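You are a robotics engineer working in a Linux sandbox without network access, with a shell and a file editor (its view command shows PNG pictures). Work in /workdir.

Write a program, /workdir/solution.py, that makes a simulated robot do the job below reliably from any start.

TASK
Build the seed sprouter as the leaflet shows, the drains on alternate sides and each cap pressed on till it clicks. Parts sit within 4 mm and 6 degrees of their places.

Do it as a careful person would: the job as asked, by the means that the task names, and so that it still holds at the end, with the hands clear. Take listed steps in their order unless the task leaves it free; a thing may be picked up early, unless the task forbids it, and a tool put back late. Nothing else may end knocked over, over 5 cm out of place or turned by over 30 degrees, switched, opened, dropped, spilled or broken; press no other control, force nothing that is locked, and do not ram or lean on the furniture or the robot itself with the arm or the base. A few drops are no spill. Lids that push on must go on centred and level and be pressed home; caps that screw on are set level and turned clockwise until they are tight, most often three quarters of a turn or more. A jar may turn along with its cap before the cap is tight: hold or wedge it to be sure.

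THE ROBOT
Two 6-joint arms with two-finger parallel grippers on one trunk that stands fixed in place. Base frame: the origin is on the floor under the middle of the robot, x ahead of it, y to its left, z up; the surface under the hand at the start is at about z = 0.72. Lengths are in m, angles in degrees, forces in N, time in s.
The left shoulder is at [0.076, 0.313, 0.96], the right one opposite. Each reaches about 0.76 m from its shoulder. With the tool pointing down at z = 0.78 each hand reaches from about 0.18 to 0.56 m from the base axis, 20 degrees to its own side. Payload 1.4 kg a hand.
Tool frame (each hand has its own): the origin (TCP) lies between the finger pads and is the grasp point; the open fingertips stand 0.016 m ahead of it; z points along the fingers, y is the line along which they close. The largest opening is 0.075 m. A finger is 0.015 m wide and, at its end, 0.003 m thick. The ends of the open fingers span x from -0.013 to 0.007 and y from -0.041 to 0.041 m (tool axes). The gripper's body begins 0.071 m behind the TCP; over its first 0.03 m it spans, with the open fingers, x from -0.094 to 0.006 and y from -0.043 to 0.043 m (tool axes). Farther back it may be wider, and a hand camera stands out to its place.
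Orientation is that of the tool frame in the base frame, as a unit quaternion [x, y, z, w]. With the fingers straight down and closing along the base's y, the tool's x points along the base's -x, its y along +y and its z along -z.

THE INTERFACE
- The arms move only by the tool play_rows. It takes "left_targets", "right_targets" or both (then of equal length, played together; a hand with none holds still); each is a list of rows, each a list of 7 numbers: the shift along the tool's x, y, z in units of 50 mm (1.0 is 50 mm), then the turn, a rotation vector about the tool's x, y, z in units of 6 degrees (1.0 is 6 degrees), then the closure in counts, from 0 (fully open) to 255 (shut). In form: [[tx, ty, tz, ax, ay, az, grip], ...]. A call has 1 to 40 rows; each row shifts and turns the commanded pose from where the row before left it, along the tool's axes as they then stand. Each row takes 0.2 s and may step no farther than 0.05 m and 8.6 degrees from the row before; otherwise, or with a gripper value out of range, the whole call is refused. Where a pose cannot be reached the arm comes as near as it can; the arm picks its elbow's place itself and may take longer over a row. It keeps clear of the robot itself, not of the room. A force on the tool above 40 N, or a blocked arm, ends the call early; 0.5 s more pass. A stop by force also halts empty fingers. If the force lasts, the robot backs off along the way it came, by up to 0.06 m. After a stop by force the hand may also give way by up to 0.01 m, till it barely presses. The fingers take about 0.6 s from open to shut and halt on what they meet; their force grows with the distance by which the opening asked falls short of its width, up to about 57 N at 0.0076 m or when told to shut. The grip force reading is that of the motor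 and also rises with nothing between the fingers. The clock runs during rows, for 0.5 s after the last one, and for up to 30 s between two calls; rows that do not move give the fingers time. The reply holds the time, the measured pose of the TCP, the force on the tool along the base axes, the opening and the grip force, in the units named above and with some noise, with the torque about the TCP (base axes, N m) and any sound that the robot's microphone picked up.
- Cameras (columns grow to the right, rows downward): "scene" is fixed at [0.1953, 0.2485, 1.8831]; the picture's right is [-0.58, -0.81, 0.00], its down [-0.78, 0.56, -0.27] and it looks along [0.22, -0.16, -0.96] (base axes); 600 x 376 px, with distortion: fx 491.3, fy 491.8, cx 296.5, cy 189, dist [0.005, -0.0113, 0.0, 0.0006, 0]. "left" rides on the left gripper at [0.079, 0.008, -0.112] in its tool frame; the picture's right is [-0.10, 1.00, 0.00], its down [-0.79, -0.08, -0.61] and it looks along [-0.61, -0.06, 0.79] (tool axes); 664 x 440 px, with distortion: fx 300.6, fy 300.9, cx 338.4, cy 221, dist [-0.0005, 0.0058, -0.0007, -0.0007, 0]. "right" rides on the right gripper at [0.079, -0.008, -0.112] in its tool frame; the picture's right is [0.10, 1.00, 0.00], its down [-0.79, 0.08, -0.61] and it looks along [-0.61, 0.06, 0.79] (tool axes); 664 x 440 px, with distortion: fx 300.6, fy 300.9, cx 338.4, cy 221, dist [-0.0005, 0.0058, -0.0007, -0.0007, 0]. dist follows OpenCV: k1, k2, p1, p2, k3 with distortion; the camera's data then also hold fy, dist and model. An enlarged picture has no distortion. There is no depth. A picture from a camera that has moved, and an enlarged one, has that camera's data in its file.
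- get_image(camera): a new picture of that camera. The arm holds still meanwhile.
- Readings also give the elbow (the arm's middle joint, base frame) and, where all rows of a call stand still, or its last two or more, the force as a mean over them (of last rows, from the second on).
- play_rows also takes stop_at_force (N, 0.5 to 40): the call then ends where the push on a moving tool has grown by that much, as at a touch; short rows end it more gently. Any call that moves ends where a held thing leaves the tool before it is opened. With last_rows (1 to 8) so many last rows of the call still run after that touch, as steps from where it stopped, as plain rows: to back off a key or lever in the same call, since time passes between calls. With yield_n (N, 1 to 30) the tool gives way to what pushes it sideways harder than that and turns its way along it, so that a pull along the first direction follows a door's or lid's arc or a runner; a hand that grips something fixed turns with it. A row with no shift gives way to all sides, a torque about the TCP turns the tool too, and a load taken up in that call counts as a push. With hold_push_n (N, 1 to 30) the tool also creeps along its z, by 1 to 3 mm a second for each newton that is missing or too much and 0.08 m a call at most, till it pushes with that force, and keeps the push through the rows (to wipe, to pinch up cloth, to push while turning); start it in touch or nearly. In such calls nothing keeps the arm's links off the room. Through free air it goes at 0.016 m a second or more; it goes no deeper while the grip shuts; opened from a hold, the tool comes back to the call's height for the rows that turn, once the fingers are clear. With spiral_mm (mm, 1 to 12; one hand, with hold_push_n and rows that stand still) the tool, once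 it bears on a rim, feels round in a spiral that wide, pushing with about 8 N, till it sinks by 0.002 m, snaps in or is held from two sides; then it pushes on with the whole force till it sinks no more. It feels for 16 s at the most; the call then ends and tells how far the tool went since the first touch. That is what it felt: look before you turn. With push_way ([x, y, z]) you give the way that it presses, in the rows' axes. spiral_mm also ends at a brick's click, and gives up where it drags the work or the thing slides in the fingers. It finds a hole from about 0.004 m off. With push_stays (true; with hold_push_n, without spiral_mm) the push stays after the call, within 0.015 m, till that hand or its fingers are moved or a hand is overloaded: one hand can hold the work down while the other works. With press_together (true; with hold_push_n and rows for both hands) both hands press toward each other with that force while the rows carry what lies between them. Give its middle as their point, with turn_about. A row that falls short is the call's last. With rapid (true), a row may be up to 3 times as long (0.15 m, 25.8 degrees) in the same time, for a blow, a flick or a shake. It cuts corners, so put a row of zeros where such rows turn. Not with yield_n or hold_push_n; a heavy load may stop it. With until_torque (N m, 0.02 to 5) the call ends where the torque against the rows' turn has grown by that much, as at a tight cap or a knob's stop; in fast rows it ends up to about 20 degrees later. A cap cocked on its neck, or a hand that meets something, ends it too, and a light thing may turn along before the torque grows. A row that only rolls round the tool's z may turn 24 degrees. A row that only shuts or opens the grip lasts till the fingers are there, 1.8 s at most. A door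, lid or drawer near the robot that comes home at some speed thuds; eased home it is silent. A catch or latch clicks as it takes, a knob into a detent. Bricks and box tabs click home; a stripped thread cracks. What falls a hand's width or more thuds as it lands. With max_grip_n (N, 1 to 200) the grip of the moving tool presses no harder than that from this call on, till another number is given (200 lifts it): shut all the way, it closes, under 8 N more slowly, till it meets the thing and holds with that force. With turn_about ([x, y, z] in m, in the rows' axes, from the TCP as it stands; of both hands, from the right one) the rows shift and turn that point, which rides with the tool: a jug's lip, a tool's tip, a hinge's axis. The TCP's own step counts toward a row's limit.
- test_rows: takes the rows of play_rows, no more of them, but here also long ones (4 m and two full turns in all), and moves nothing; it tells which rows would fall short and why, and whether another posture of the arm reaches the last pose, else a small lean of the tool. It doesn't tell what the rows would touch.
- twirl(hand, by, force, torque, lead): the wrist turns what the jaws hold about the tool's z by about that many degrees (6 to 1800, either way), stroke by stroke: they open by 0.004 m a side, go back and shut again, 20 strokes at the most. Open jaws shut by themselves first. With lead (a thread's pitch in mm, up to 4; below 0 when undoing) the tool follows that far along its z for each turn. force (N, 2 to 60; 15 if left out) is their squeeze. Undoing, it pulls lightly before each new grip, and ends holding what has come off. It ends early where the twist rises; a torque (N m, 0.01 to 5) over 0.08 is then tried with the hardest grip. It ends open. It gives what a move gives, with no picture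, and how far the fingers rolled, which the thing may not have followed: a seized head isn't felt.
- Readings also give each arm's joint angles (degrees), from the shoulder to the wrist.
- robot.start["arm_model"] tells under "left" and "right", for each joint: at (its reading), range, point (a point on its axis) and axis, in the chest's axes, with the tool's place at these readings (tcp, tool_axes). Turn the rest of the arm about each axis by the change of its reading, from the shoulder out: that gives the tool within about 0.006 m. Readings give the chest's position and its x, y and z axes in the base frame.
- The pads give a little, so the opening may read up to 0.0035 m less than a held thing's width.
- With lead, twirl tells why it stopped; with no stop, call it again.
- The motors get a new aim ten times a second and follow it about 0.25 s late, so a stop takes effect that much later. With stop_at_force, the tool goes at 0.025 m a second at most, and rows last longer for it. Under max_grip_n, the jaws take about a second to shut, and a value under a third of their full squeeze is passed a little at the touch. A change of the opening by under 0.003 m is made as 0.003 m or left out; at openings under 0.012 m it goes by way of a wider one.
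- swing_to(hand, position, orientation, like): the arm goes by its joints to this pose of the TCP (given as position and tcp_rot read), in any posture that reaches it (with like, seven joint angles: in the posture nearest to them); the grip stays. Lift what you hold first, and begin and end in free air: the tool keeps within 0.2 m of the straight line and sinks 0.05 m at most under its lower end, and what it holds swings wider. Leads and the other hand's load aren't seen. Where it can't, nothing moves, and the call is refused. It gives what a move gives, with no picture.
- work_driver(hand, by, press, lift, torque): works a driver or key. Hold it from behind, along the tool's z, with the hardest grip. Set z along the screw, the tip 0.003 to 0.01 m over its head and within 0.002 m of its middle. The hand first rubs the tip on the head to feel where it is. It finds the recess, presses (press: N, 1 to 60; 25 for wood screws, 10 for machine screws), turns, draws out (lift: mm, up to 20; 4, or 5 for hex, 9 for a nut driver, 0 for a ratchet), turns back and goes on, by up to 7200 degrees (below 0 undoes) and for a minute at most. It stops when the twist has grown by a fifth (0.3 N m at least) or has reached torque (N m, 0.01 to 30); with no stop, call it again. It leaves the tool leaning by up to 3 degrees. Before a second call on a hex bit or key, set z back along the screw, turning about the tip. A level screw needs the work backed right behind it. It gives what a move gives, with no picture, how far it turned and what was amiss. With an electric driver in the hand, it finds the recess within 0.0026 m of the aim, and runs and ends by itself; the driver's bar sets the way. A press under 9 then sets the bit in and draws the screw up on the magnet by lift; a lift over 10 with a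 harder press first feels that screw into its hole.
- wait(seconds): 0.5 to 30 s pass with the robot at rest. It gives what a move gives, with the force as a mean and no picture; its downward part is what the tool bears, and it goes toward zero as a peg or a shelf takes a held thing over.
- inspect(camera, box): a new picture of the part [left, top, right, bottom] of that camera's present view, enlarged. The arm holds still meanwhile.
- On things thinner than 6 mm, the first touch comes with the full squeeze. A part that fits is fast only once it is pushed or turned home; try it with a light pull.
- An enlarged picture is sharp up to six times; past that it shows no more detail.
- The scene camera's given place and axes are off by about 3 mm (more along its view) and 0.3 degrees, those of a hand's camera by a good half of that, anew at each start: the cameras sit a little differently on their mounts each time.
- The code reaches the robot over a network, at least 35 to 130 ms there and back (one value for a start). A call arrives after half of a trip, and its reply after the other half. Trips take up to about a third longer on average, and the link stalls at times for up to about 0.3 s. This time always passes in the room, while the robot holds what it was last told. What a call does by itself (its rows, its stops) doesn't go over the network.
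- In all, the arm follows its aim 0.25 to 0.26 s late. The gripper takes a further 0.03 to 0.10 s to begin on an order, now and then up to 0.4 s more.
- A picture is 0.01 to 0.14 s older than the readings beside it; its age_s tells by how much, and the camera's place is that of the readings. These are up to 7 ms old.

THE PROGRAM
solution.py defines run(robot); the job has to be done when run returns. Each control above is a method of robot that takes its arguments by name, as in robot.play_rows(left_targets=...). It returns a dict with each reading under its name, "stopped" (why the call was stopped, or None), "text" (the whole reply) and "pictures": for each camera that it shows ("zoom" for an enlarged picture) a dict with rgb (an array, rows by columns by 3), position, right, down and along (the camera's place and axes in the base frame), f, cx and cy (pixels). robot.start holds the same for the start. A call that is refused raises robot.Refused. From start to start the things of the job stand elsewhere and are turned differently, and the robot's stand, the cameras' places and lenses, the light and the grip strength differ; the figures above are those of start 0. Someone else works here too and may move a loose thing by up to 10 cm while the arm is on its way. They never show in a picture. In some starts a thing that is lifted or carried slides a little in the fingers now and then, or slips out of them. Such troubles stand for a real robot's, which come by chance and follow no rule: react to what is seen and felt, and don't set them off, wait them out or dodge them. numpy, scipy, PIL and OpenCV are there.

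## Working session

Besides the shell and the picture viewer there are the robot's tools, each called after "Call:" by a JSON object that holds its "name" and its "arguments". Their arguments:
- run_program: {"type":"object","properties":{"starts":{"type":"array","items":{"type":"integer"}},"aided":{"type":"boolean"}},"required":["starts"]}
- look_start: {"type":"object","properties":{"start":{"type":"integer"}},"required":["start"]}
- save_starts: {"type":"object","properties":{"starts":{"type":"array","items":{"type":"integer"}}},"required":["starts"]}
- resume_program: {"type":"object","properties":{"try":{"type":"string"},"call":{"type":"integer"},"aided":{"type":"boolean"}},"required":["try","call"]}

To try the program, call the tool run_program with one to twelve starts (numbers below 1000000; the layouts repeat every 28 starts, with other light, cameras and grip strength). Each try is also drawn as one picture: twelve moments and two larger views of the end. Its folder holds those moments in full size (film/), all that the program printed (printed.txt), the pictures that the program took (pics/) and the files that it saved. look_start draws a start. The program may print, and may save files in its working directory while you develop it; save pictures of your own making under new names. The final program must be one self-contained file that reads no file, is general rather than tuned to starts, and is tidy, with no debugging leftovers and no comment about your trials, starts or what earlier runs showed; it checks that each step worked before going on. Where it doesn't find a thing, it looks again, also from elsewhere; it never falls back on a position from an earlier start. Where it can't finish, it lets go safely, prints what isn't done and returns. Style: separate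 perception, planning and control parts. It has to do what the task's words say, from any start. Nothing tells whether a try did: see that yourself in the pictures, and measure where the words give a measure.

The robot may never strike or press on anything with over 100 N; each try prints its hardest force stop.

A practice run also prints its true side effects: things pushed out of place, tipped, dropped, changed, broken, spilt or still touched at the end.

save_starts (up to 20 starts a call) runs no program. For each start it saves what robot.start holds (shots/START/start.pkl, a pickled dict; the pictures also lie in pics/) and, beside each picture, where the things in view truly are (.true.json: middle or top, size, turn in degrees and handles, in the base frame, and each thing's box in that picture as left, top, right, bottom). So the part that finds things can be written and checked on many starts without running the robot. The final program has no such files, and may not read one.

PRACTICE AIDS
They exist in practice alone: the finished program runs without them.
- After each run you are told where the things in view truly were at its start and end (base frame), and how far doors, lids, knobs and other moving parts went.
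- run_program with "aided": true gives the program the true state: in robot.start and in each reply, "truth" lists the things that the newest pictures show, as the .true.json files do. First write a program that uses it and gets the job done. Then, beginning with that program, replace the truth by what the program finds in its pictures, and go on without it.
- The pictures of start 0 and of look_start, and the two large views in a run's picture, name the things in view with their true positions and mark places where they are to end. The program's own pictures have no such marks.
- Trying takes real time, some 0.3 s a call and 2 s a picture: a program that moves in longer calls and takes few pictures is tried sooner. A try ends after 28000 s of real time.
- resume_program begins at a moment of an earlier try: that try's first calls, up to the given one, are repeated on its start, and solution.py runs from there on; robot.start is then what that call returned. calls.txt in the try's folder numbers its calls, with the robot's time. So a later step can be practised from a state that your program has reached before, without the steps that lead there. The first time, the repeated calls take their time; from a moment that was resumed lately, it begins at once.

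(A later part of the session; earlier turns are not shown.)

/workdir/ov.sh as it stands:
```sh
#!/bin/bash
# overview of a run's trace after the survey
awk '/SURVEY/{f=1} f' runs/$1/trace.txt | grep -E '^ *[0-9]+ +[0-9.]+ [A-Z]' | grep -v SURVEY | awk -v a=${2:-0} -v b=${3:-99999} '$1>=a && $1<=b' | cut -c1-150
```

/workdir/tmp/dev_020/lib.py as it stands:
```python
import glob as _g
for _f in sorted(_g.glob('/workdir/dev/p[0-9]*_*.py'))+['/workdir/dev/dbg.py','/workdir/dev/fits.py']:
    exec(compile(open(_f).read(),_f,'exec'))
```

Call:
{"name": "run_program", "arguments": {"starts": [14,15,16,17,18,19,20,21,22,23,24,25]}}

```text
start 14: the program ran to its end; ended at 913 s after 737 calls; force stops 0; side effects: none; picture: runs/023_start14/film.png
truly, at the start (base frame, m): green seed tray middle [0.506, 0.264, 0.741], turned -177.0 degrees; white tray divider middle [0.474, -0.17, 0.739], turned -118.0 degrees; green seed tray middle [0.41, 0.423, 0.741], turned -93.0 degrees; white tray divider middle [0.455, -0.206, 0.739], turned -118.0 degrees; green seed tray middle [0.431, 0.593, 0.741], turned -156.0 degrees; white tray divider middle [0.437, -0.241, 0.739], turned -118.0 degrees; blue water tray middle [0.462, -0.05, 0.741], turned -88.0 degrees; sprouter lid middle [0.663, -0.212, 0.74], turned -93.0 degrees; red siphon cap middle [0.561, 0.414, 0.73], turned 18.0 degrees; red siphon cap middle [0.625, 0.142, 0.73], turned 38.0 degrees; red siphon cap middle [0.519, 0.376, 0.73], turned -61.0 degrees; red siphon cap middle [0.734, 0.375, 0.73], turned 171.0 degrees; yellow vent cap middle [0.328, 0.162, 0.728], turned -6.0 degrees; divider holder middle [0.455, -0.206, 0.728], turned -118.0 degrees; white drip dish middle [0.472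, 0.1, 0.743], turned -90.0 degrees; froth sieve middle [0.447, -0.4, 0.734], turned -90.0 degrees
truly, at the end (base frame, m): green seed tray middle [0.473, 0.099, 0.85], turned -90.0 degrees; green seed tray middle [0.473, 0.099, 0.78], turned -90.0 degrees; white tray divider middle [0.474, 0.099, 0.851], turned -90.0 degrees; green seed tray middle [0.474, 0.098, 0.815], turned 90.0 degrees; blue water tray middle [0.473, 0.1, 0.885], turned 90.0 degrees; sprouter lid middle [0.473, 0.1, 0.919], turned -90.0 degrees; red siphon cap middle [0.473, 0.066, 0.85], turned 83.0 degrees; red siphon cap middle [0.473, 0.133, 0.885], turned 171.0 degrees; yellow vent cap middle [0.473, 0.1, 0.938], turned -21.0 degrees; froth sieve middle [0.447, -0.4, 0.734], turned -90.0 degrees; divider holder middle [0.456, -0.205, 0.728], turned -118.0 degrees; juicer lid middle [0.472, -0.532, 0.768], turned 90.0 degrees; feed hopper middle [0.567, -0.4, 0.741], turned -90.0 degrees; white drip dish middle [0.473, 0.1, 0.743], turned -90.0 degrees; grey pulp cup middle [0.452, -0.665, 0.767], turned -90.0 degrees
the water tray is not where it was
The sprouter is built.

start 15: the program ran to its end; ended at 842 s after 767 calls; force stops 0; side effects: none; picture: runs/023_start15/film.png
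truly, at the start (base frame, m): green seed tray middle [0.436, 0.218, 0.741], turned -100.0 degrees; white tray divider middle [0.383, -0.278, 0.739], turned -60.0 degrees; green seed tray middle [0.472, 0.38, 0.741], turned -95.0 degrees; white tray divider middle [0.403, -0.313, 0.739], turned -60.0 degrees; green seed tray middle [0.492, 0.546, 0.741], turned -178.0 degrees; white tray divider middle [0.423, -0.348, 0.739], turned -60.0 degrees; blue water tray middle [0.364, -0.124, 0.741], turned 178.0 degrees; sprouter lid middle [0.677, -0.276, 0.74], turned -81.0 degrees; red siphon cap middle [0.663, 0.26, 0.73], turned 73.0 degrees; red siphon cap middle [0.654, 0.302, 0.73], turned 8.0 degrees; red siphon cap middle [0.69, 0.173, 0.73], turned 18.0 degrees; red siphon cap middle [0.73, 0.544, 0.73], turned 114.0 degrees; yellow vent cap middle [0.586, 0.315, 0.728], turned 17.0 degrees; white drip dish middle [0.472, 0.05, 0.743], turned -90.0 degrees; divider holder middle [0.403, -0.313, 0.728], turned -60.0 degrees
truly, at the end (base frame, m): green seed tray middle [0.473, 0.05, 0.78], turned -90.0 degrees; white tray divider middle [0.473, 0.05, 0.781], turned -90.0 degrees; green seed tray middle [0.474, 0.05, 0.85], turned -90.0 degrees; white tray divider middle [0.473, 0.05, 0.816], turned -90.0 degrees; green seed tray middle [0.474, 0.05, 0.815], turned 90.0 degrees; white tray divider middle [0.475, 0.051, 0.851], turned -90.0 degrees; blue water tray middle [0.474, 0.05, 0.885], turned 90.0 degrees; sprouter lid middle [0.473, 0.05, 0.919], turned 0.0 degrees; red siphon cap middle [0.474, 0.083, 0.815], turned 89.0 degrees; red siphon cap middle [0.473, 0.017, 0.78], turned -38.0 degrees; red siphon cap middle [0.474, 0.017, 0.85], turned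 18.0 degrees; yellow vent cap middle [0.473, 0.05, 0.938], turned -13.0 degrees; divider holder middle [0.402, -0.312, 0.728], turned -60.0 degrees; froth sieve middle [0.447, -0.45, 0.734], turned -90.0 degrees; juicer lid middle [0.472, -0.582, 0.768], turned 90.0 degrees; feed hopper middle [0.567, -0.45, 0.741], turned -90.0 degrees
the seed tray is not where it was
the siphon cap does not go in
The sprouter is built.

start 16: the program ran to its end; ended at 887 s after 770 calls; force stops 0; side effects: none; picture: runs/023_start16/film.png
truly, at the start (base frame, m): green seed tray middle [0.391, 0.11, 0.741], turned -102.0 degrees; white tray divider middle [0.389, -0.342, 0.739], turned -75.0 degrees; green seed tray middle [0.465, 0.299, 0.741], turned -91.0 degrees; white tray divider middle [0.399, -0.381, 0.739], turned -75.0 degrees; green seed tray middle [0.422, 0.445, 0.741], turned -90.0 degrees; white tray divider middle [0.409, -0.419, 0.739], turned -75.0 degrees; blue water tray middle [0.429, -0.217, 0.741], turned 104.0 degrees; sprouter lid middle [0.572, -0.413, 0.74], turned -6.0 degrees; red siphon cap middle [0.54, 0.393, 0.73], turned -76.0 degrees; red siphon cap middle [0.639, 0.205, 0.73], turned 143.0 degrees; red siphon cap middle [0.518, 0.519, 0.73], turned -88.0 degrees; red siphon cap middle [0.554, -0.125, 0.73], turned 131.0 degrees; yellow vent cap middle [0.618, 0.372, 0.728], turned 25.0 degrees; froth sieve middle [0.397, -0.55, 0.734], turned -90.0 degrees; divider holder middle [0.399, -0.381, 0.728], turned -75.0 degrees; white drip dish middle [0.422, -0.05, 0.743], turned -90.0 degrees
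truly, at the end (base frame, m): green seed tray middle [0.423, -0.05, 0.78], turned -90.0 degrees; white tray divider middle [0.423, -0.05, 0.781], turned -90.0 degrees; green seed tray middle [0.423, -0.051, 0.85], turned -90.0 degrees; white tray divider middle [0.423, -0.05, 0.816], turned -90.0 degrees; green seed tray middle [0.423, -0.05, 0.815], turned 90.0 degrees; white tray divider middle [0.424, -0.051, 0.851], turned -90.0 degrees; blue water tray middle [0.423, -0.05, 0.885], turned 90.0 degrees; sprouter lid middle [0.422, -0.05, 0.919], turned 0.0 degrees; red siphon cap middle [0.423, -0.084, 0.85], turned 128.0 degrees; red siphon cap middle [0.423, -0.017, 0.815], turned 161.0 degrees; yellow vent cap middle [0.422, -0.05, 0.938], turned -34.0 degrees; divider holder middle [0.399, -0.381, 0.728], turned -75.0 degrees; froth sieve middle [0.397, -0.55, 0.734], turned -90.0 degrees; feed hopper middle [0.517, -0.55, 0.741], turned -90.0 degrees; white drip dish middle [0.423, -0.05, 0.743], turned -90.0 degrees; juicer lid middle [0.422, -0.682, 0.768], turned 90.0 degrees
the siphon cap does not go in
The sprouter is built.

start 17: the program ran to its end; ended at 763 s after 659 calls; force stops 0; side effects: none; picture: runs/023_start17/film.png
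truly, at the start (base frame, m): green seed tray middle [0.557, 0.269, 0.741], turned 3.0 degrees; white tray divider middle [0.368, -0.129, 0.739], turned -89.0 degrees; green seed tray middle [0.671, 0.487, 0.741], turned -11.0 degrees; white tray divider middle [0.368, -0.169, 0.739], turned -89.0 degrees; green seed tray middle [0.494, 0.596, 0.741], turned 88.0 degrees; white tray divider middle [0.369, -0.209, 0.739], turned -89.0 degrees; blue water tray middle [0.283, 0.009, 0.741], turned -146.0 degrees; sprouter lid middle [0.564, -0.23, 0.74], turned -107.0 degrees; red siphon cap middle [0.368, 0.397, 0.73], turned 30.0 degrees; red siphon cap middle [0.561, 0.455, 0.73], turned -155.0 degrees; red siphon cap middle [0.665, 0.611, 0.73], turned -159.0 degrees; red siphon cap middle [0.605, 0.025, 0.73], turned 115.0 degrees; yellow vent cap middle [0.559, 0.39, 0.728], turned 10.0 degrees; divider holder middle [0.368, -0.169, 0.728], turned -89.0 degrees; white drip dish middle [0.472, 0.1, 0.743], turned -90.0 degrees
truly, at the end (base frame, m): green seed tray middle [0.473, 0.1, 0.78], turned -90.0 degrees; white tray divider middle [0.474, 0.1, 0.781], turned -90.0 degrees; green seed tray middle [0.473, 0.101, 0.85], turned -90.0 degrees; white tray divider middle [0.474, 0.101, 0.851], turned -90.0 degrees; green seed tray middle [0.474, 0.101, 0.815], turned 90.0 degrees; white tray divider middle [0.474, 0.101, 0.816], turned -90.0 degrees; blue water tray middle [0.473, 0.101, 0.885], turned 89.0 degrees; sprouter lid middle [0.473, 0.1, 0.919], turned -91.0 degrees; red siphon cap middle [0.473, 0.068, 0.85], turned 161.0 degrees; yellow vent cap middle [0.473, 0.1, 0.938], turned -37.0 degrees; froth sieve middle [0.447, -0.4, 0.734], turned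 -90.0 degrees; divider holder middle [0.368, -0.168, 0.728], turned -89.0 degrees; juicer lid middle [0.472, -0.532, 0.768], turned 90.0 degrees; feed hopper middle [0.567, -0.4, 0.741], turned -90.0 degrees; white drip dish middle [0.472, 0.1, 0.743], turned -90.0 degrees; grey pulp cup middle [0.452, -0.665, 0.767], turned -90.0 degrees
The sprouter is built.

start 18: the program ran to its end; ended at 767 s after 637 calls; force stops 0; side effects: none; picture: runs/023_start18/film.png
truly, at the start (base frame, m): green seed tray middle [0.647, 0.407, 0.741], turned 101.0 degrees; white tray divider middle [0.427, -0.242, 0.739], turned -93.0 degrees; green seed tray middle [0.336, 0.321, 0.741], turned 171.0 degrees; white tray divider middle [0.425, -0.282, 0.739], turned -93.0 degrees; green seed tray middle [0.572, 0.585, 0.741], turned 0.0 degrees; white tray divider middle [0.422, -0.322, 0.739], turned -93.0 degrees; blue water tray middle [0.431, -0.127, 0.741], turned -91.0 degrees; sprouter lid middle [0.59, 0.06, 0.74], turned -171.0 degrees; red siphon cap middle [0.447, 0.431, 0.73], turned 147.0 degrees; red siphon cap middle [0.409, 0.519, 0.73], turned 46.0 degrees; red siphon cap middle [0.6, 0.235, 0.73], turned 151.0 degrees; red siphon cap middle [0.266, 0.453, 0.73], turned -144.0 degrees; yellow vent cap middle [0.251, 0.157, 0.728], turned 40.0 degrees; white drip dish middle [0.422, 0.05, 0.743], turned -90.0 degrees; divider holder middle [0.425, -0.282, 0.728], turned -93.0 degrees
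truly, at the end (base frame, m): green seed tray middle [0.424, 0.048, 0.815], turned 90.0 degrees; green seed tray middle [0.423, 0.049, 0.78], turned -90.0 degrees; green seed tray middle [0.425, 0.048, 0.85], turned -90.0 degrees; blue water tray middle [0.425, 0.047, 0.885], turned 90.0 degrees; sprouter lid middle [0.425, 0.047, 0.919], turned -180.0 degrees; yellow vent cap middle [0.425, 0.047, 0.938], turned 87.0 degrees; froth sieve middle [0.397, -0.45, 0.734], turned -90.0 degrees; divider holder middle [0.425, -0.282, 0.728], turned -93.0 degrees; feed hopper middle [0.517, -0.45, 0.741], turned -90.0 degrees; juicer lid middle [0.422, -0.582, 0.768], turned 90.0 degrees; white drip dish middle [0.422, 0.05, 0.743], turned -90.0 degrees
the left arm was stopped: stopped in row 9 (left hand): the held thing left the tool; the commanded pose is now the measured one
The sprouter is built.

start 19: the program ran to its end; ended at 939 s after 819 calls; force stops 0; side effects: none; picture: runs/023_start19/film.png
truly, at the start (base frame, m): green seed tray middle [0.346, 0.258, 0.741], turned 93.0 degrees; white tray divider middle [0.443, -0.176, 0.739], turned -110.0 degrees; green seed tray middle [0.452, 0.449, 0.741], turned -98.0 degrees; white tray divider middle [0.429, -0.214, 0.739], turned -110.0 degrees; green seed tray middle [0.403, 0.639, 0.741], turned -172.0 degrees; white tray divider middle [0.416, -0.251, 0.739], turned -110.0 degrees; blue water tray middle [0.404, -0.053, 0.741], turned -97.0 degrees; sprouter lid middle [0.59, -0.096, 0.74], turned -174.0 degrees; red siphon cap middle [0.724, 0.378, 0.73], turned -51.0 degrees; red siphon cap middle [0.635, 0.184, 0.73], turned -169.0 degrees; red siphon cap middle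 [0.642, 0.296, 0.73], turned 84.0 degrees; red siphon cap middle [0.34, 0.444, 0.73], turned 151.0 degrees; juicer lid middle [0.422, -0.532, 0.768], turned 90.0 degrees; froth sieve middle [0.397, -0.4, 0.734], turned -90.0 degrees; feed hopper middle [0.517, -0.4, 0.741], turned -90.0 degrees; white drip dish middle [0.422, 0.1, 0.743], turned -90.0 degrees
truly, at the end (base frame, m): green seed tray middle [0.424, 0.099, 0.815], turned 90.0 degrees; white tray divider middle [0.424, 0.099, 0.851], turned -90.0 degrees; green seed tray middle [0.423, 0.1, 0.78], turned -90.0 degrees; white tray divider middle [0.425, 0.1, 0.816], turned -90.0 degrees; green seed tray middle [0.423, 0.099, 0.85], turned -90.0 degrees; white tray divider middle [0.424, 0.1, 0.781], turned -90.0 degrees; blue water tray middle [0.423, 0.1, 0.885], turned 90.0 degrees; sprouter lid middle [0.423, 0.099, 0.919], turned 180.0 degrees; red siphon cap middle [0.423, 0.066, 0.85], turned 176.0 degrees; red siphon cap middle [0.424, 0.132, 0.815], turned 83.0 degrees; yellow vent cap middle [0.423, 0.099, 0.938], turned 139.0 degrees; froth sieve middle [0.397, -0.4, 0.734], turned -90.0 degrees; divider holder middle [0.429, -0.215, 0.728], turned -110.0 degrees; juicer lid middle [0.422, -0.532, 0.768], turned 90.0 degrees; feed hopper middle [0.517, -0.4, 0.741], turned -90.0 degrees; white drip dish middle [0.423, 0.1, 0.743], turned -90.0 degrees
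the siphon cap does not go in
The sprouter is built.

start 20: the program ran to its end; ended at 973 s after 843 calls; force stops 0; side effects: none; picture: runs/023_start20/film.png
truly, at the start (base frame, m): green seed tray middle [0.612, 0.015, 0.741], turned 71.0 degrees; white tray divider middle [0.395, -0.306, 0.739], turned -90.0 degrees; green seed tray middle [0.272, 0.271, 0.741], turned -85.0 degrees; white tray divider middle [0.395, -0.346, 0.739], turned -90.0 degrees; green seed tray middle [0.339, 0.428, 0.741], turned 0.0 degrees; white tray divider middle [0.395, -0.386, 0.739], turned -90.0 degrees; blue water tray middle [0.424, -0.17, 0.741], turned 82.0 degrees; sprouter lid middle [0.591, -0.296, 0.74], turned -88.0 degrees; red siphon cap middle [0.318, 0.155, 0.73], turned 123.0 degrees; red siphon cap middle [0.667, 0.243, 0.73], turned 123.0 degrees; red siphon cap middle [0.506, 0.407, 0.73], turned -23.0 degrees; red siphon cap middle [0.429, 0.236, 0.73], turned 36.0 degrees; yellow vent cap middle [0.515, 0.144, 0.728], turned -173.0 degrees; divider holder middle [0.395, -0.346, 0.728], turned -90.0 degrees; white drip dish middle [0.422, 0.0, 0.743], turned -90.0 degrees; froth sieve middle [0.397, -0.5, 0.734], turned -90.0 degrees
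truly, at the end (base frame, m): green seed tray middle [0.422, 0.0, 0.85], turned -90.0 degrees; green seed tray middle [0.422, -0.001, 0.815], turned 90.0 degrees; white tray divider middle [0.422, -0.001, 0.816], turned -90.0 degrees; green seed tray middle [0.423, -0.001, 0.78], turned -90.0 degrees; blue water tray middle [0.422, 0.0, 0.885], turned 90.0 degrees; sprouter lid middle [0.422, -0.001, 0.919], turned -90.0 degrees; red siphon cap middle [0.422, 0.033, 0.885], turned 123.0 degrees; yellow vent cap middle [0.422, -0.001, 0.938], turned 157.0 degrees; divider holder middle [0.395, -0.346, 0.728], turned -91.0 degrees; froth sieve middle [0.397, -0.5, 0.734], turned -90.0 degrees; feed hopper middle [0.517, -0.5, 0.741], turned -90.0 degrees; juicer lid middle [0.422, -0.632, 0.768], turned 90.0 degrees; white drip dish middle [0.422, -0.001, 0.743], turned -90.0 degrees
the seed tray is not where it was
the divider does not sit right
the left arm was stopped: stopped in row 6 (left hand): the held thing left the tool; the commanded pose is now the measured one
the divider cannot be made out
The sprouter is built.

start 21: the program ran to its end; ended at 877 s after 697 calls; force stops 0; side effects: none; picture: runs/023_start21/film.png
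truly, at the start (base frame, m): green seed tray middle [0.597, -0.029, 0.741], turned 106.0 degrees; white tray divider middle [0.476, -0.337, 0.739], turned -103.0 degrees; green seed tray middle [0.283, 0.13, 0.741], turned -33.0 degrees; white tray divider middle [0.468, -0.376, 0.739], turned -103.0 degrees; green seed tray middle [0.484, 0.322, 0.741], turned -116.0 degrees; white tray divider middle [0.459, -0.415, 0.739], turned -103.0 degrees; blue water tray middle [0.359, -0.222, 0.741], turned -96.0 degrees; sprouter lid middle [0.723, -0.356, 0.74], turned -75.0 degrees; red siphon cap middle [0.536, 0.156, 0.73], turned 88.0 degrees; red siphon cap middle [0.55, 0.114, 0.73], turned -177.0 degrees; red siphon cap middle [0.505, 0.484, 0.73], turned 88.0 degrees; red siphon cap middle [0.699, 0.344, 0.73], turned 141.0 degrees; yellow vent cap middle [0.632, 0.301, 0.728], turned 21.0 degrees; white drip dish middle [0.422, -0.05, 0.743], turned -90.0 degrees; divider holder middle [0.468, -0.376, 0.728], turned -103.0 degrees
truly, at the end (base frame, m): green seed tray middle [0.423, -0.051, 0.85], turned -87.0 degrees; white tray divider middle [0.423, -0.052, 0.816], turned -87.0 degrees; green seed tray middle [0.421, -0.052, 0.78], turned -87.0 degrees; white tray divider middle [0.421, -0.052, 0.781], turned -87.0 degrees; green seed tray middle [0.422, -0.052, 0.815], turned 93.0 degrees; white tray divider middle [0.423, -0.051, 0.851], turned -87.0 degrees; blue water tray middle [0.423, -0.051, 0.885], turned 93.0 degrees; sprouter lid middle [0.423, -0.051, 0.919], turned 3.0 degrees; red siphon cap middle [0.423, -0.085, 0.78], turned 61.0 degrees; red siphon cap middle [0.42, -0.019, 0.815], turned 140.0 degrees; yellow vent cap middle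 [0.423, -0.051, 0.938], turned -21.0 degrees; divider holder middle [0.468, -0.376, 0.728], turned -103.0 degrees; froth sieve middle [0.397, -0.55, 0.734], turned -90.0 degrees; feed hopper middle [0.517, -0.55, 0.741], turned -90.0 degrees; white drip dish middle [0.42, -0.053, 0.743], turned -87.0 degrees; juicer lid middle [0.422, -0.682, 0.768], turned 90.0 degrees
The sprouter is built.

start 22: the program ran to its end; ended at 870 s after 711 calls; force stops 0; side effects: none; picture: runs/023_start22/film.png
truly, at the start (base frame, m): green seed tray middle [0.59, 0.26, 0.741], turned 11.0 degrees; white tray divider middle [0.421, -0.277, 0.739], turned -107.0 degrees; green seed tray middle [0.409, 0.302, 0.741], turned -179.0 degrees; white tray divider middle [0.409, -0.315, 0.739], turned -107.0 degrees; green seed tray middle [0.496, 0.572, 0.741], turned 20.0 degrees; white tray divider middle [0.398, -0.353, 0.739], turned -107.0 degrees; blue water tray middle [0.42, -0.116, 0.741], turned -84.0 degrees; sprouter lid middle [0.619, -0.265, 0.74], turned -94.0 degrees; red siphon cap middle [0.532, 0.399, 0.73], turned -24.0 degrees; red siphon cap middle [0.661, 0.036, 0.73], turned 152.0 degrees; red siphon cap middle [0.331, 0.573, 0.73], turned 33.0 degrees; red siphon cap middle [0.606, 0.426, 0.73], turned 9.0 degrees; yellow vent cap middle [0.722, 0.331, 0.728], turned 37.0 degrees; white drip dish middle [0.422, 0.05, 0.743], turned -90.0 degrees; divider holder middle [0.409, -0.315, 0.728], turned -107.0 degrees; froth sieve middle [0.397, -0.45, 0.734], turned -90.0 degrees
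truly, at the end (base frame, m): green seed tray middle [0.424, 0.049, 0.85], turned -91.0 degrees; white tray divider middle [0.424, 0.049, 0.851], turned -91.0 degrees; green seed tray middle [0.424, 0.05, 0.815], turned 90.0 degrees; white tray divider middle [0.423, 0.05, 0.816], turned -90.0 degrees; green seed tray middle [0.424, 0.05, 0.78], turned -90.0 degrees; white tray divider middle [0.423, 0.05, 0.781], turned -90.0 degrees; blue water tray middle [0.423, 0.05, 0.885], turned 89.0 degrees; sprouter lid middle [0.422, 0.051, 0.919], turned -91.0 degrees; red siphon cap middle [0.424, 0.083, 0.885], turned -149.0 degrees; yellow vent cap middle [0.422, 0.051, 0.938], turned 5.0 degrees; divider holder middle [0.41, -0.314, 0.728], turned -107.0 degrees; froth sieve middle [0.397, -0.45, 0.734], turned -90.0 degrees; feed hopper middle [0.517, -0.45, 0.741], turned -90.0 degrees; juicer lid middle [0.422, -0.582, 0.768], turned 90.0 degrees; white drip dish middle [0.423, 0.05, 0.743], turned -90.0 degrees
The sprouter is built.

start 23: the program ran to its end; ended at 761 s after 653 calls; force stops 0; side effects: none; picture: runs/023_start23/film.png
truly, at the start (base frame, m): green seed tray middle [0.434, 0.275, 0.741], turned 86.0 degrees; white tray divider middle [0.399, -0.135, 0.739], turned -124.0 degrees; green seed tray middle [0.414, 0.433, 0.741], turned -92.0 degrees; white tray divider middle [0.377, -0.168, 0.739], turned -124.0 degrees; green seed tray middle [0.408, 0.62, 0.741], turned 99.0 degrees; white tray divider middle [0.355, -0.201, 0.739], turned -124.0 degrees; blue water tray middle [0.237, 0.03, 0.741], turned 90.0 degrees; sprouter lid middle [0.573, -0.067, 0.74], turned -115.0 degrees; red siphon cap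 middle [0.632, 0.389, 0.73], turned 130.0 degrees; red siphon cap middle [0.531, 0.379, 0.73], turned -173.0 degrees; red siphon cap middle [0.585, 0.52, 0.73], turned 65.0 degrees; red siphon cap middle [0.55, 0.079, 0.73], turned -143.0 degrees; yellow vent cap middle [0.523, 0.533, 0.728], turned 160.0 degrees; white drip dish middle [0.422, 0.1, 0.743], turned -90.0 degrees; divider holder middle [0.377, -0.168, 0.728], turned -124.0 degrees
truly, at the end (base frame, m): green seed tray middle [0.422, 0.1, 0.815], turned 90.0 degrees; green seed tray middle [0.423, 0.1, 0.78], turned -90.0 degrees; green seed tray middle [0.422, 0.101, 0.85], turned -90.0 degrees; blue water tray middle [0.422, 0.101, 0.885], turned 90.0 degrees; sprouter lid middle [0.422, 0.1, 0.919], turned -90.0 degrees; red siphon cap middle [0.422, 0.134, 0.885], turned 121.0 degrees; yellow vent cap middle [0.422, 0.1, 0.938], turned 100.0 degrees; froth sieve middle [0.397, -0.4, 0.734], turned -90.0 degrees; divider holder middle [0.377, -0.167, 0.728], turned -124.0 degrees; juicer lid middle [0.422, -0.532, 0.768], turned 90.0 degrees; feed hopper middle [0.517, -0.4, 0.741], turned -90.0 degrees; white drip dish middle [0.422, 0.1, 0.743], turned -90.0 degrees; grey pulp cup middle [0.402, -0.665, 0.767], turned -90.0 degrees
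the siphon cap is not where it was
The sprouter is built.

start 24: the program ran to its end; ended at 732 s after 638 calls; force stops 0; side effects: none; picture: runs/023_start24/film.png
truly, at the start (base frame, m): green seed tray middle [0.544, 0.267, 0.741], turned -74.0 degrees; white tray divider middle [0.457, -0.2, 0.739], turned -99.0 degrees; green seed tray middle [0.338, 0.403, 0.741], turned -125.0 degrees; white tray divider middle [0.451, -0.24, 0.739], turned -99.0 degrees; green seed tray middle [0.317, 0.647, 0.741], turned 0.0 degrees; white tray divider middle [0.445, -0.279, 0.739], turned -99.0 degrees; blue water tray middle [0.452, -0.065, 0.741], turned 85.0 degrees; sprouter lid middle [0.683, -0.166, 0.74], turned -130.0 degrees; red siphon cap middle [0.714, 0.6, 0.73], turned 91.0 degrees; red siphon cap middle [0.584, 0.444, 0.73], turned -30.0 degrees; red siphon cap middle [0.651, 0.243, 0.73], turned -88.0 degrees; red siphon cap middle [0.296, 0.158, 0.73], turned 8.0 degrees; yellow vent cap middle [0.508, 0.533, 0.728], turned -116.0 degrees; froth sieve middle [0.447, -0.4, 0.734], turned -90.0 degrees; juicer lid middle [0.472, -0.532, 0.768], turned 90.0 degrees; feed hopper middle [0.567, -0.4, 0.741], turned -90.0 degrees
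truly, at the end (base frame, m): green seed tray middle [0.472, 0.099, 0.78], turned -90.0 degrees; white tray divider middle [0.471, 0.099, 0.851], turned -90.0 degrees; green seed tray middle [0.472, 0.099, 0.815], turned 90.0 degrees; white tray divider middle [0.472, 0.1, 0.816], turned -90.0 degrees; green seed tray middle [0.471, 0.099, 0.85], turned -90.0 degrees; white tray divider middle [0.473, 0.099, 0.781], turned -90.0 degrees; blue water tray middle [0.471, 0.099, 0.885], turned 90.0 degrees; sprouter lid middle [0.683, -0.166, 0.74], turned -130.0 degrees; red siphon cap middle [0.714, 0.6, 0.73], turned 91.0 degrees; red siphon cap middle [0.471, 0.066, 0.85], turned -119.0 degrees; yellow vent cap middle [0.508, 0.533, 0.728], turned -116.0 degrees; froth sieve middle [0.447, -0.4, 0.734], turned -90.0 degrees; divider holder middle [0.452, -0.238, 0.728], turned -99.0 degrees; juicer lid middle [0.472, -0.532, 0.768], turned 90.0 degrees; feed hopper middle [0.567, -0.4, 0.741], turned -90.0 degrees; white drip dish middle [0.472, 0.1, 0.743], turned -90.0 degrees
no siphon cap is within reach
no siphon cap is within reach
no siphon cap is within reach
no siphon cap is within reach
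no siphon cap is within reach
no siphon cap is within reach
no siphon cap is within reach
no siphon cap is within reach
no siphon cap is within reach
no siphon cap is within reach
no siphon cap is within reach
no siphon cap is within reach
no siphon cap is within reach
no siphon cap is within reach
Not done: siphon cap, lid, vent cap

start 25: the program ran to its end; ended at 971 s after 815 calls; force stops 0; side effects: none; picture: runs/023_start25/film.png
truly, at the start (base frame, m): green seed tray middle [0.533, 0.239, 0.741], turned -177.0 degrees; white tray divider middle [0.434, -0.217, 0.739], turned -101.0 degrees; green seed tray middle [0.473, 0.412, 0.741], turned 3.0 degrees; white tray divider middle [0.426, -0.257, 0.739], turned -101.0 degrees; green seed tray middle [0.469, 0.586, 0.741], turned -147.0 degrees; white tray divider middle [0.418, -0.296, 0.739], turned -101.0 degrees; blue water tray middle [0.471, -0.105, 0.741], turned -85.0 degrees; sprouter lid middle [0.657, -0.193, 0.74], turned -97.0 degrees; red siphon cap middle [0.728, 0.479, 0.73], turned 51.0 degrees; red siphon cap middle [0.577, -0.011, 0.73], turned -82.0 degrees; red siphon cap middle [0.726, 0.532, 0.73], turned 159.0 degrees; red siphon cap middle [0.623, 0.566, 0.73], turned 158.0 degrees; yellow vent cap middle [0.651, 0.048, 0.728], turned -93.0 degrees; divider holder middle [0.426, -0.257, 0.728], turned -101.0 degrees; white drip dish middle [0.472, 0.05, 0.743], turned -90.0 degrees; froth sieve middle [0.447, -0.45, 0.734], turned -90.0 degrees
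truly, at the end (base frame, m): green seed tray middle [0.473, 0.051, 0.85], turned -90.0 degrees; green seed tray middle [0.473, 0.049, 0.78], turned -90.0 degrees; green seed tray middle [0.474, 0.05, 0.815], turned 90.0 degrees; blue water tray middle [0.473, 0.05, 0.885], turned 90.0 degrees; sprouter lid middle [0.472, 0.05, 0.919], turned -90.0 degrees; red siphon cap middle [0.473, 0.016, 0.78], turned 100.0 degrees; yellow vent cap middle [0.472, 0.05, 0.938], turned -63.0 degrees; divider holder middle [0.426, -0.257, 0.728], turned -102.0 degrees; froth sieve middle [0.447, -0.45, 0.734], turned -90.0 degrees; juicer lid middle [0.472, -0.582, 0.768], turned 90.0 degrees; feed hopper middle [0.567, -0.45, 0.741], turned -90.0 degrees; white drip dish middle [0.473, 0.05, 0.743], turned -90.0 degrees
the siphon cap has been moved
The sprouter is built.
```

```bash
cd /workdir; grep -A16 SURVEY runs/023_start24/trace.txt | cut -c1-150; ./ov.sh 023_start24 | grep -v "^.*INSTALL" | head -50
```

```text
  61   49.3 SURVEY missing [] errors [array([-0.2,  0.9, -0.1, -3.5, -0.7, -0.3]), array([-0. ,  0.8,  0.1,  2.3, -0.2,  1.7])]
      drip dish (472,100,0.0 y-0.2 t0.0)
      seed tray (545,267,-0.0 y-73.7 t0.0)
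      siphon cap (296,159,0.0 y0.0 t0.0)
      seed tray (339,404,0.0 y-125.2 t0.0)
      water tray (451,-64,-0.0 y84.6 t0.0)
      siphon cap (585,444,-0.0 y-0.0 t0.0)
      siphon cap (716,599,-0.0 y0.0 t0.0)
      vent cap (510,533,-0.0 y-0.0 t0.0)
      seed tray (320,648,0.0 y-0.3 t0.0)
      siphon cap (651,242,-0.0 y0.0 t0.0)
      lid (681,-166,0.0 y49.3 t0.0)
      divider holder (450,-239,-0.0 y81.3 t0.0)
  61   49.3 MAKE ROOM [0.72 0.6  0.72] 0.14
  61   49.3 TAKE seed tray (545,267,-0.0 y-73.7 t0.0) left lean 10 cost 1.1 
  62   52.4    play l 2 d=0.0 g194 (284.0 338.1 272.3) F [-1.4, -0.6, -1.2] o=18.1  
  63   55.2    play l 11 d=289.1 g194 (522.5 323.0 112.0) F [-4.6, 0.9, 0.3] o=18.1  
  61   49.3 MAKE ROOM [0.72 0.6  0.72] 0.14
  61   49.3 TAKE seed tray (545,267,-0.0 y-73.7 t0.0) left lean 10 cost 1.1 
 106   99.0 DONE seed tray rel [0.3 -0.1 -0.3|0.3 -0.2 -0.1] at (472,100,38.7 y-90.3 t0.3)
 106   99.0 MAKE ROOM [0.72 0.6  0.72] 0.14
 106   99.0 TAKE divider (444,-279,8.0 y81.3 t0.0) right lean 38 cost 2.5 
 116  113.5 ADD divider (444,-279,8.0 y81.3 t0.0) 
 162  161.8 DONE divider rel [0.2 0.9 -0.5|-0.4 -0.0 -0.0] at (472,101,49.0 y89.7 t0.4)
 162  161.8 MAKE ROOM [0.72 0.6  0.72] 0.14
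 162  161.8 TAKE siphon cap (296,159,0.0 y0.0 t0.0) left lean 10 cost 1.7 
 219  226.3 DONE siphon cap rel [0.0 0.0 0.0|0.0 0.0 0.0] at (472,67,49.5 y44.8 t0.2)
 219  226.3 MAKE ROOM [0.72 0.6  0.72] 0.14
 219  226.3 TAKE seed tray (339,403,0.0 y-125.2 t0.0) left lean 0 cost 1.6 
 254  272.5 DONE seed tray rel [0.9 -0.0 -0.0|0.1 0.0 0.1] at (474,100,73.6 y90.0 t0.2)
 254  272.5 MAKE ROOM [0.72 0.6  0.72] 0.14
 254  272.5 TAKE divider (450,-240,8.0 y81.2 t0.0) right lean 38 cost 2.8 
 271  298.6 ADD divider (450,-240,8.0 y81.2 t0.0) 
 321  352.4 DONE divider rel [-0.1 0.2 -0.5|-0.3 -0.1 0.1] at (474,102,84.1 y89.7 t0.4)
 321  352.4 MAKE ROOM [0.72 0.6  0.72] 0.14
 321  352.4 TAKE siphon cap (585,443,-0.0 y-0.0 t0.0) left lean 30 cost 2.9 
 403  438.6 DONE siphon cap rel [0.0 0.0 0.0|0.0 0.0 0.0] at (472,132,84.6 y-0.1 t0.2)
 403  438.6 MAKE ROOM [0.72 0.6  0.72] 0.14
 403  438.6 TAKE seed tray (319,647,0.0 y-0.2 t0.0) left lean 10 cost 1.5 
 444  494.6 DONE seed tray rel [0.2 0.1 0.4|0.1 0.2 -0.1] at (472,100,109.0 y-90.2 t0.1)
 444  494.6 MAKE ROOM [0.72 0.6  0.72] 0.14
 444  494.6 TAKE divider (456,-200,8.0 y81.3 t0.0) right lean 45 cost 3.1 
 455  509.8 ADD divider (456,-200,7.9 y81.2 t0.0) 
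 552  608.7 DONE divider rel [-0.2 0.6 0.1|-1.4 -0.0 0.1] at (473,102,120.0 y89.9 t1.4)
 552  608.7 MAKE ROOM [0.72 0.6  0.72] 0.14
 552  608.7 TAKE siphon cap (652,242,0.0 y0.0 t0.0) left lean 38 cost 3.4 
 602  664.6 DONE siphon cap rel [0.0 0.0 0.0|0.0 0.0 0.0] at (471,66,119.8 y-30.4 t0.2)
 602  664.6 MAKE ROOM [0.72 0.6  0.72] 0.14
 602  664.6 TAKE water tray (452,-65,-0.0 y84.7 t0.0) right lean 30 cost 2.0 
 636  704.4 DONE water tray rel [-0.2 -0.0 -0.1|-0.1 0.0 0.0] at (471,99,143.8 y89.6 t0.2)
 636  704.4 MAKE ROOM [0.72 0.6  0.72] 0.14
 636  704.4 MAKE ROOM [0.72 0.6  0.72] 0.18
 636  704.4 MISHAP no siphon cap is within reach
 636  704.4 MAKE ROOM [0.72 0.6  0.72] 0.14
 636  704.4 MAKE ROOM [0.72 0.6  0.72] 0.18
 636  704.4 MISHAP no siphon cap is within reach
 636  704.4 MAKE ROOM [0.72 0.6  0.72] 0.14
 636  704.4 MAKE ROOM [0.72 0.6  0.72] 0.18
 636  704.4 MISHAP no siphon cap is within reach
 636  704.4 MAKE ROOM [0.72 0.6  0.72] 0.14
 636  704.4 MAKE ROOM [0.72 0.6  0.72] 0.18
 636  704.4 MISHAP no siphon cap is within reach
 636  704.4 MAKE ROOM [0.72 0.6  0.72] 0.14
 636  704.4 MAKE ROOM [0.72 0.6  0.72] 0.18
 636  704.4 MISHAP no siphon cap is within reach
 636  704.4 MAKE ROOM [0.72 0.6  0.72] 0.14
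 636  704.4 MAKE ROOM [0.72 0.6  0.72] 0.18
```

View /workdir/runs/023_start24/film.png

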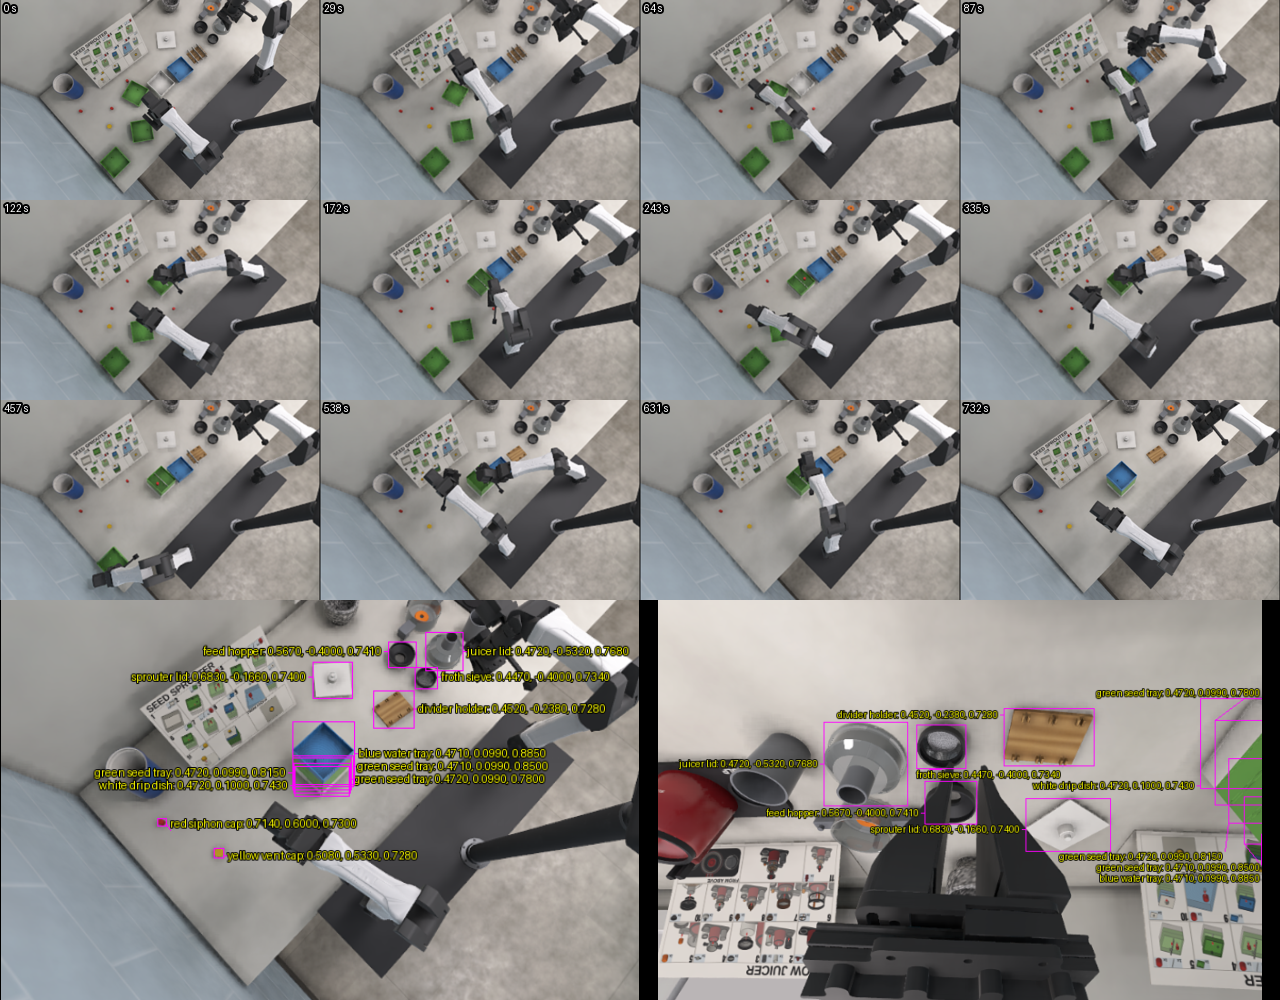

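Call:
{"name": "save_starts", "arguments": {"starts": [14,15,16,17,18,19,20,21,22,23,24,25]}}

```text
shots/14: start.pkl, pics/000_scene.true.json, pics/000_right.true.json, pics/000_left.true.json
shots/15: start.pkl, pics/000_scene.true.json, pics/000_right.true.json, pics/000_left.true.json
shots/16: start.pkl, pics/000_scene.true.json, pics/000_right.true.json, pics/000_left.true.json
shots/17: start.pkl, pics/000_scene.true.json, pics/000_right.true.json, pics/000_left.true.json
shots/18: start.pkl, pics/000_scene.true.json, pics/000_right.true.json, pics/000_left.true.json
shots/19: start.pkl, pics/000_scene.true.json, pics/000_right.true.json, pics/000_left.true.json
shots/20: start.pkl, pics/000_scene.true.json, pics/000_right.true.json, pics/000_left.true.json
shots/21: start.pkl, pics/000_scene.true.json, pics/000_right.true.json, pics/000_left.true.json
shots/22: start.pkl, pics/000_scene.true.json, pics/000_right.true.json, pics/000_left.true.json
shots/23: start.pkl, pics/000_scene.true.json, pics/000_right.true.json, pics/000_left.true.json
shots/24: start.pkl, pics/000_scene.true.json, pics/000_right.true.json, pics/000_left.true.json
shots/25: start.pkl, pics/000_scene.true.json, pics/000_right.true.json, pics/000_left.true.json
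```

```bash
cd /workdir && cat dev/t4.py dev/lib.py; cat dev/x_drag.py | head -60
```

```text
from lib import *
exec(open('layouts.py').read())
def put(w,h,T): w.read[h]=T
REST={h:viewpoint(h,*PARKED) for h in HANDS}
for s in map(int,sys.argv[1:]):
    t0=time.time()
    w=true_world(s); P=Planner(w); P.mark_ground(); top=w.loose(DISH)[0]; top.built=True
    for h in HANDS: put(w,h,REST[h]); w.opening[h]=0.0
    out=[]; later=[(TOWER,top.frame)]
    for sh,side in LEAFLET:
        for p in w.loose():
            if p.shape.colour!='wood' and not P.within_reach(p.shape,p.frame,later):
                c=P.rescue(p,later); tag='rescue'
                if not c and p.shape in (LID,*CAPS): c=P.drag(p,later); tag='drag'
                out.append('[%s %s %s]'%(tag,p.shape.name,c and '%s%.1f/%d'%(c.hand[0],c.cost,round(math.acos(-c.grasp[2,2])/DEG))))
                if c: p.frame=c.seat.frame
        seat=seat_on(top,sh,side); src,c=P.fetch(sh,seat); tag=''
        if not c: out.append('FAIL '+sh.name); continue
        p=src.part
        if src.rest: p.shape=src.rest; p=w.add(sh,p.frame@src.offset,spread(MM,DEG))
        if c.seat.base is None:
            p.frame=c.seat.frame; c2=P.carry(sh,p.frame,seat,w.bodies([p])); tag='R%.1f/%d:'%(c.cost,round(math.acos(-c.grasp[2,2])/DEG)); c=c2
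        h=c.hand; o=other_hand(h); lean=math.acos(-c.grasp[2,2])/DEG
        w.opening[h]=grasps_of(sh).approach
        T=shifted(p.frame@c.grasp,0.07*UP); r1=P.route(h,T); put(w,h,T)
        p.hand=h; p.frame=inverse(c.grasp); w.opening[h]=grasps_of(sh).width
        T=shifted(c.seat.frame@c.grasp,c.seat.entry*UP); r3=P.route(h,T); put(w,h,T)
        L=P.lookout(o,p,c.seat); r2=0
        if L is not None: r2=P.route(o,L); put(w,o,L)
        put(w,h,shifted(c.seat.frame@c.grasp,c.seat.heights[-1]*UP))
        p.hand=None; p.frame=c.seat.frame; p.built=True
        r4=P.route(o,REST[o]); put(w,o,REST[o]); w.opening[h]=0; r5=P.route(h,REST[h]); put(w,h,REST[h])
        if sh in (LID,*TRAYS): top=p
        out.append('%s%s%s%.1f/%d'%(tag,sh.name[:2],h[0].upper(),c.cost,round(lean))+(' NOLOOK' if L is None else '')+''.join(' NOROUTE%d'%i for i,r in enumerate((r1,r2,r3,r4,r5)) if r is None))
    print(s,' '.join(out),'%.0fs'%(time.time()-t0),flush=True)
import glob as _g
for _f in sorted(_g.glob(__import__('os').environ.get('SRC','/workdir/dev')+'/p[0-9]*_*.py'))+['/workdir/dev/dbg.py','/workdir/dev/fits.py']:
    exec(compile(open(_f).read(),_f,'exec'))
def _xrun(self):
    w,m,H,P=self.world,self.motion,self.handler,self.planner
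    self.scout.survey()
    far=lambda p:-min(length((p.frame[:3,3]-ARMS[h].base)[:2]) for h in HANDS)
    todo=[p for p in sorted(w.loose(),key=far) if p.shape in (LID,*CAPS)][:4]
    for k,p in enumerate(todo):
        global DRAG_STANCES
        if k: DRAG_STANCES=[(l,r) for l,r in DRAG_STANCES if l>=(45,52,58)[k-1]]
        c=P.drag(p,[])
        if not c: log('VARIANT none',p.shape.name,where(p.frame)); continue
        try:
            H.drag(p,c); self.scout.search()
            log('VARIANT',p.shape.name,where(p.frame),'->',where(w.parts[-1].frame),'wanted',where(c.seat.frame),'J',np.round(ARMS[c.hand].solve(p.frame@c.grasp)/DEG),self.scout.missing)
        except Mishap as e:
            self.recover(); self.scout.search()
Job.run=_xrun
```

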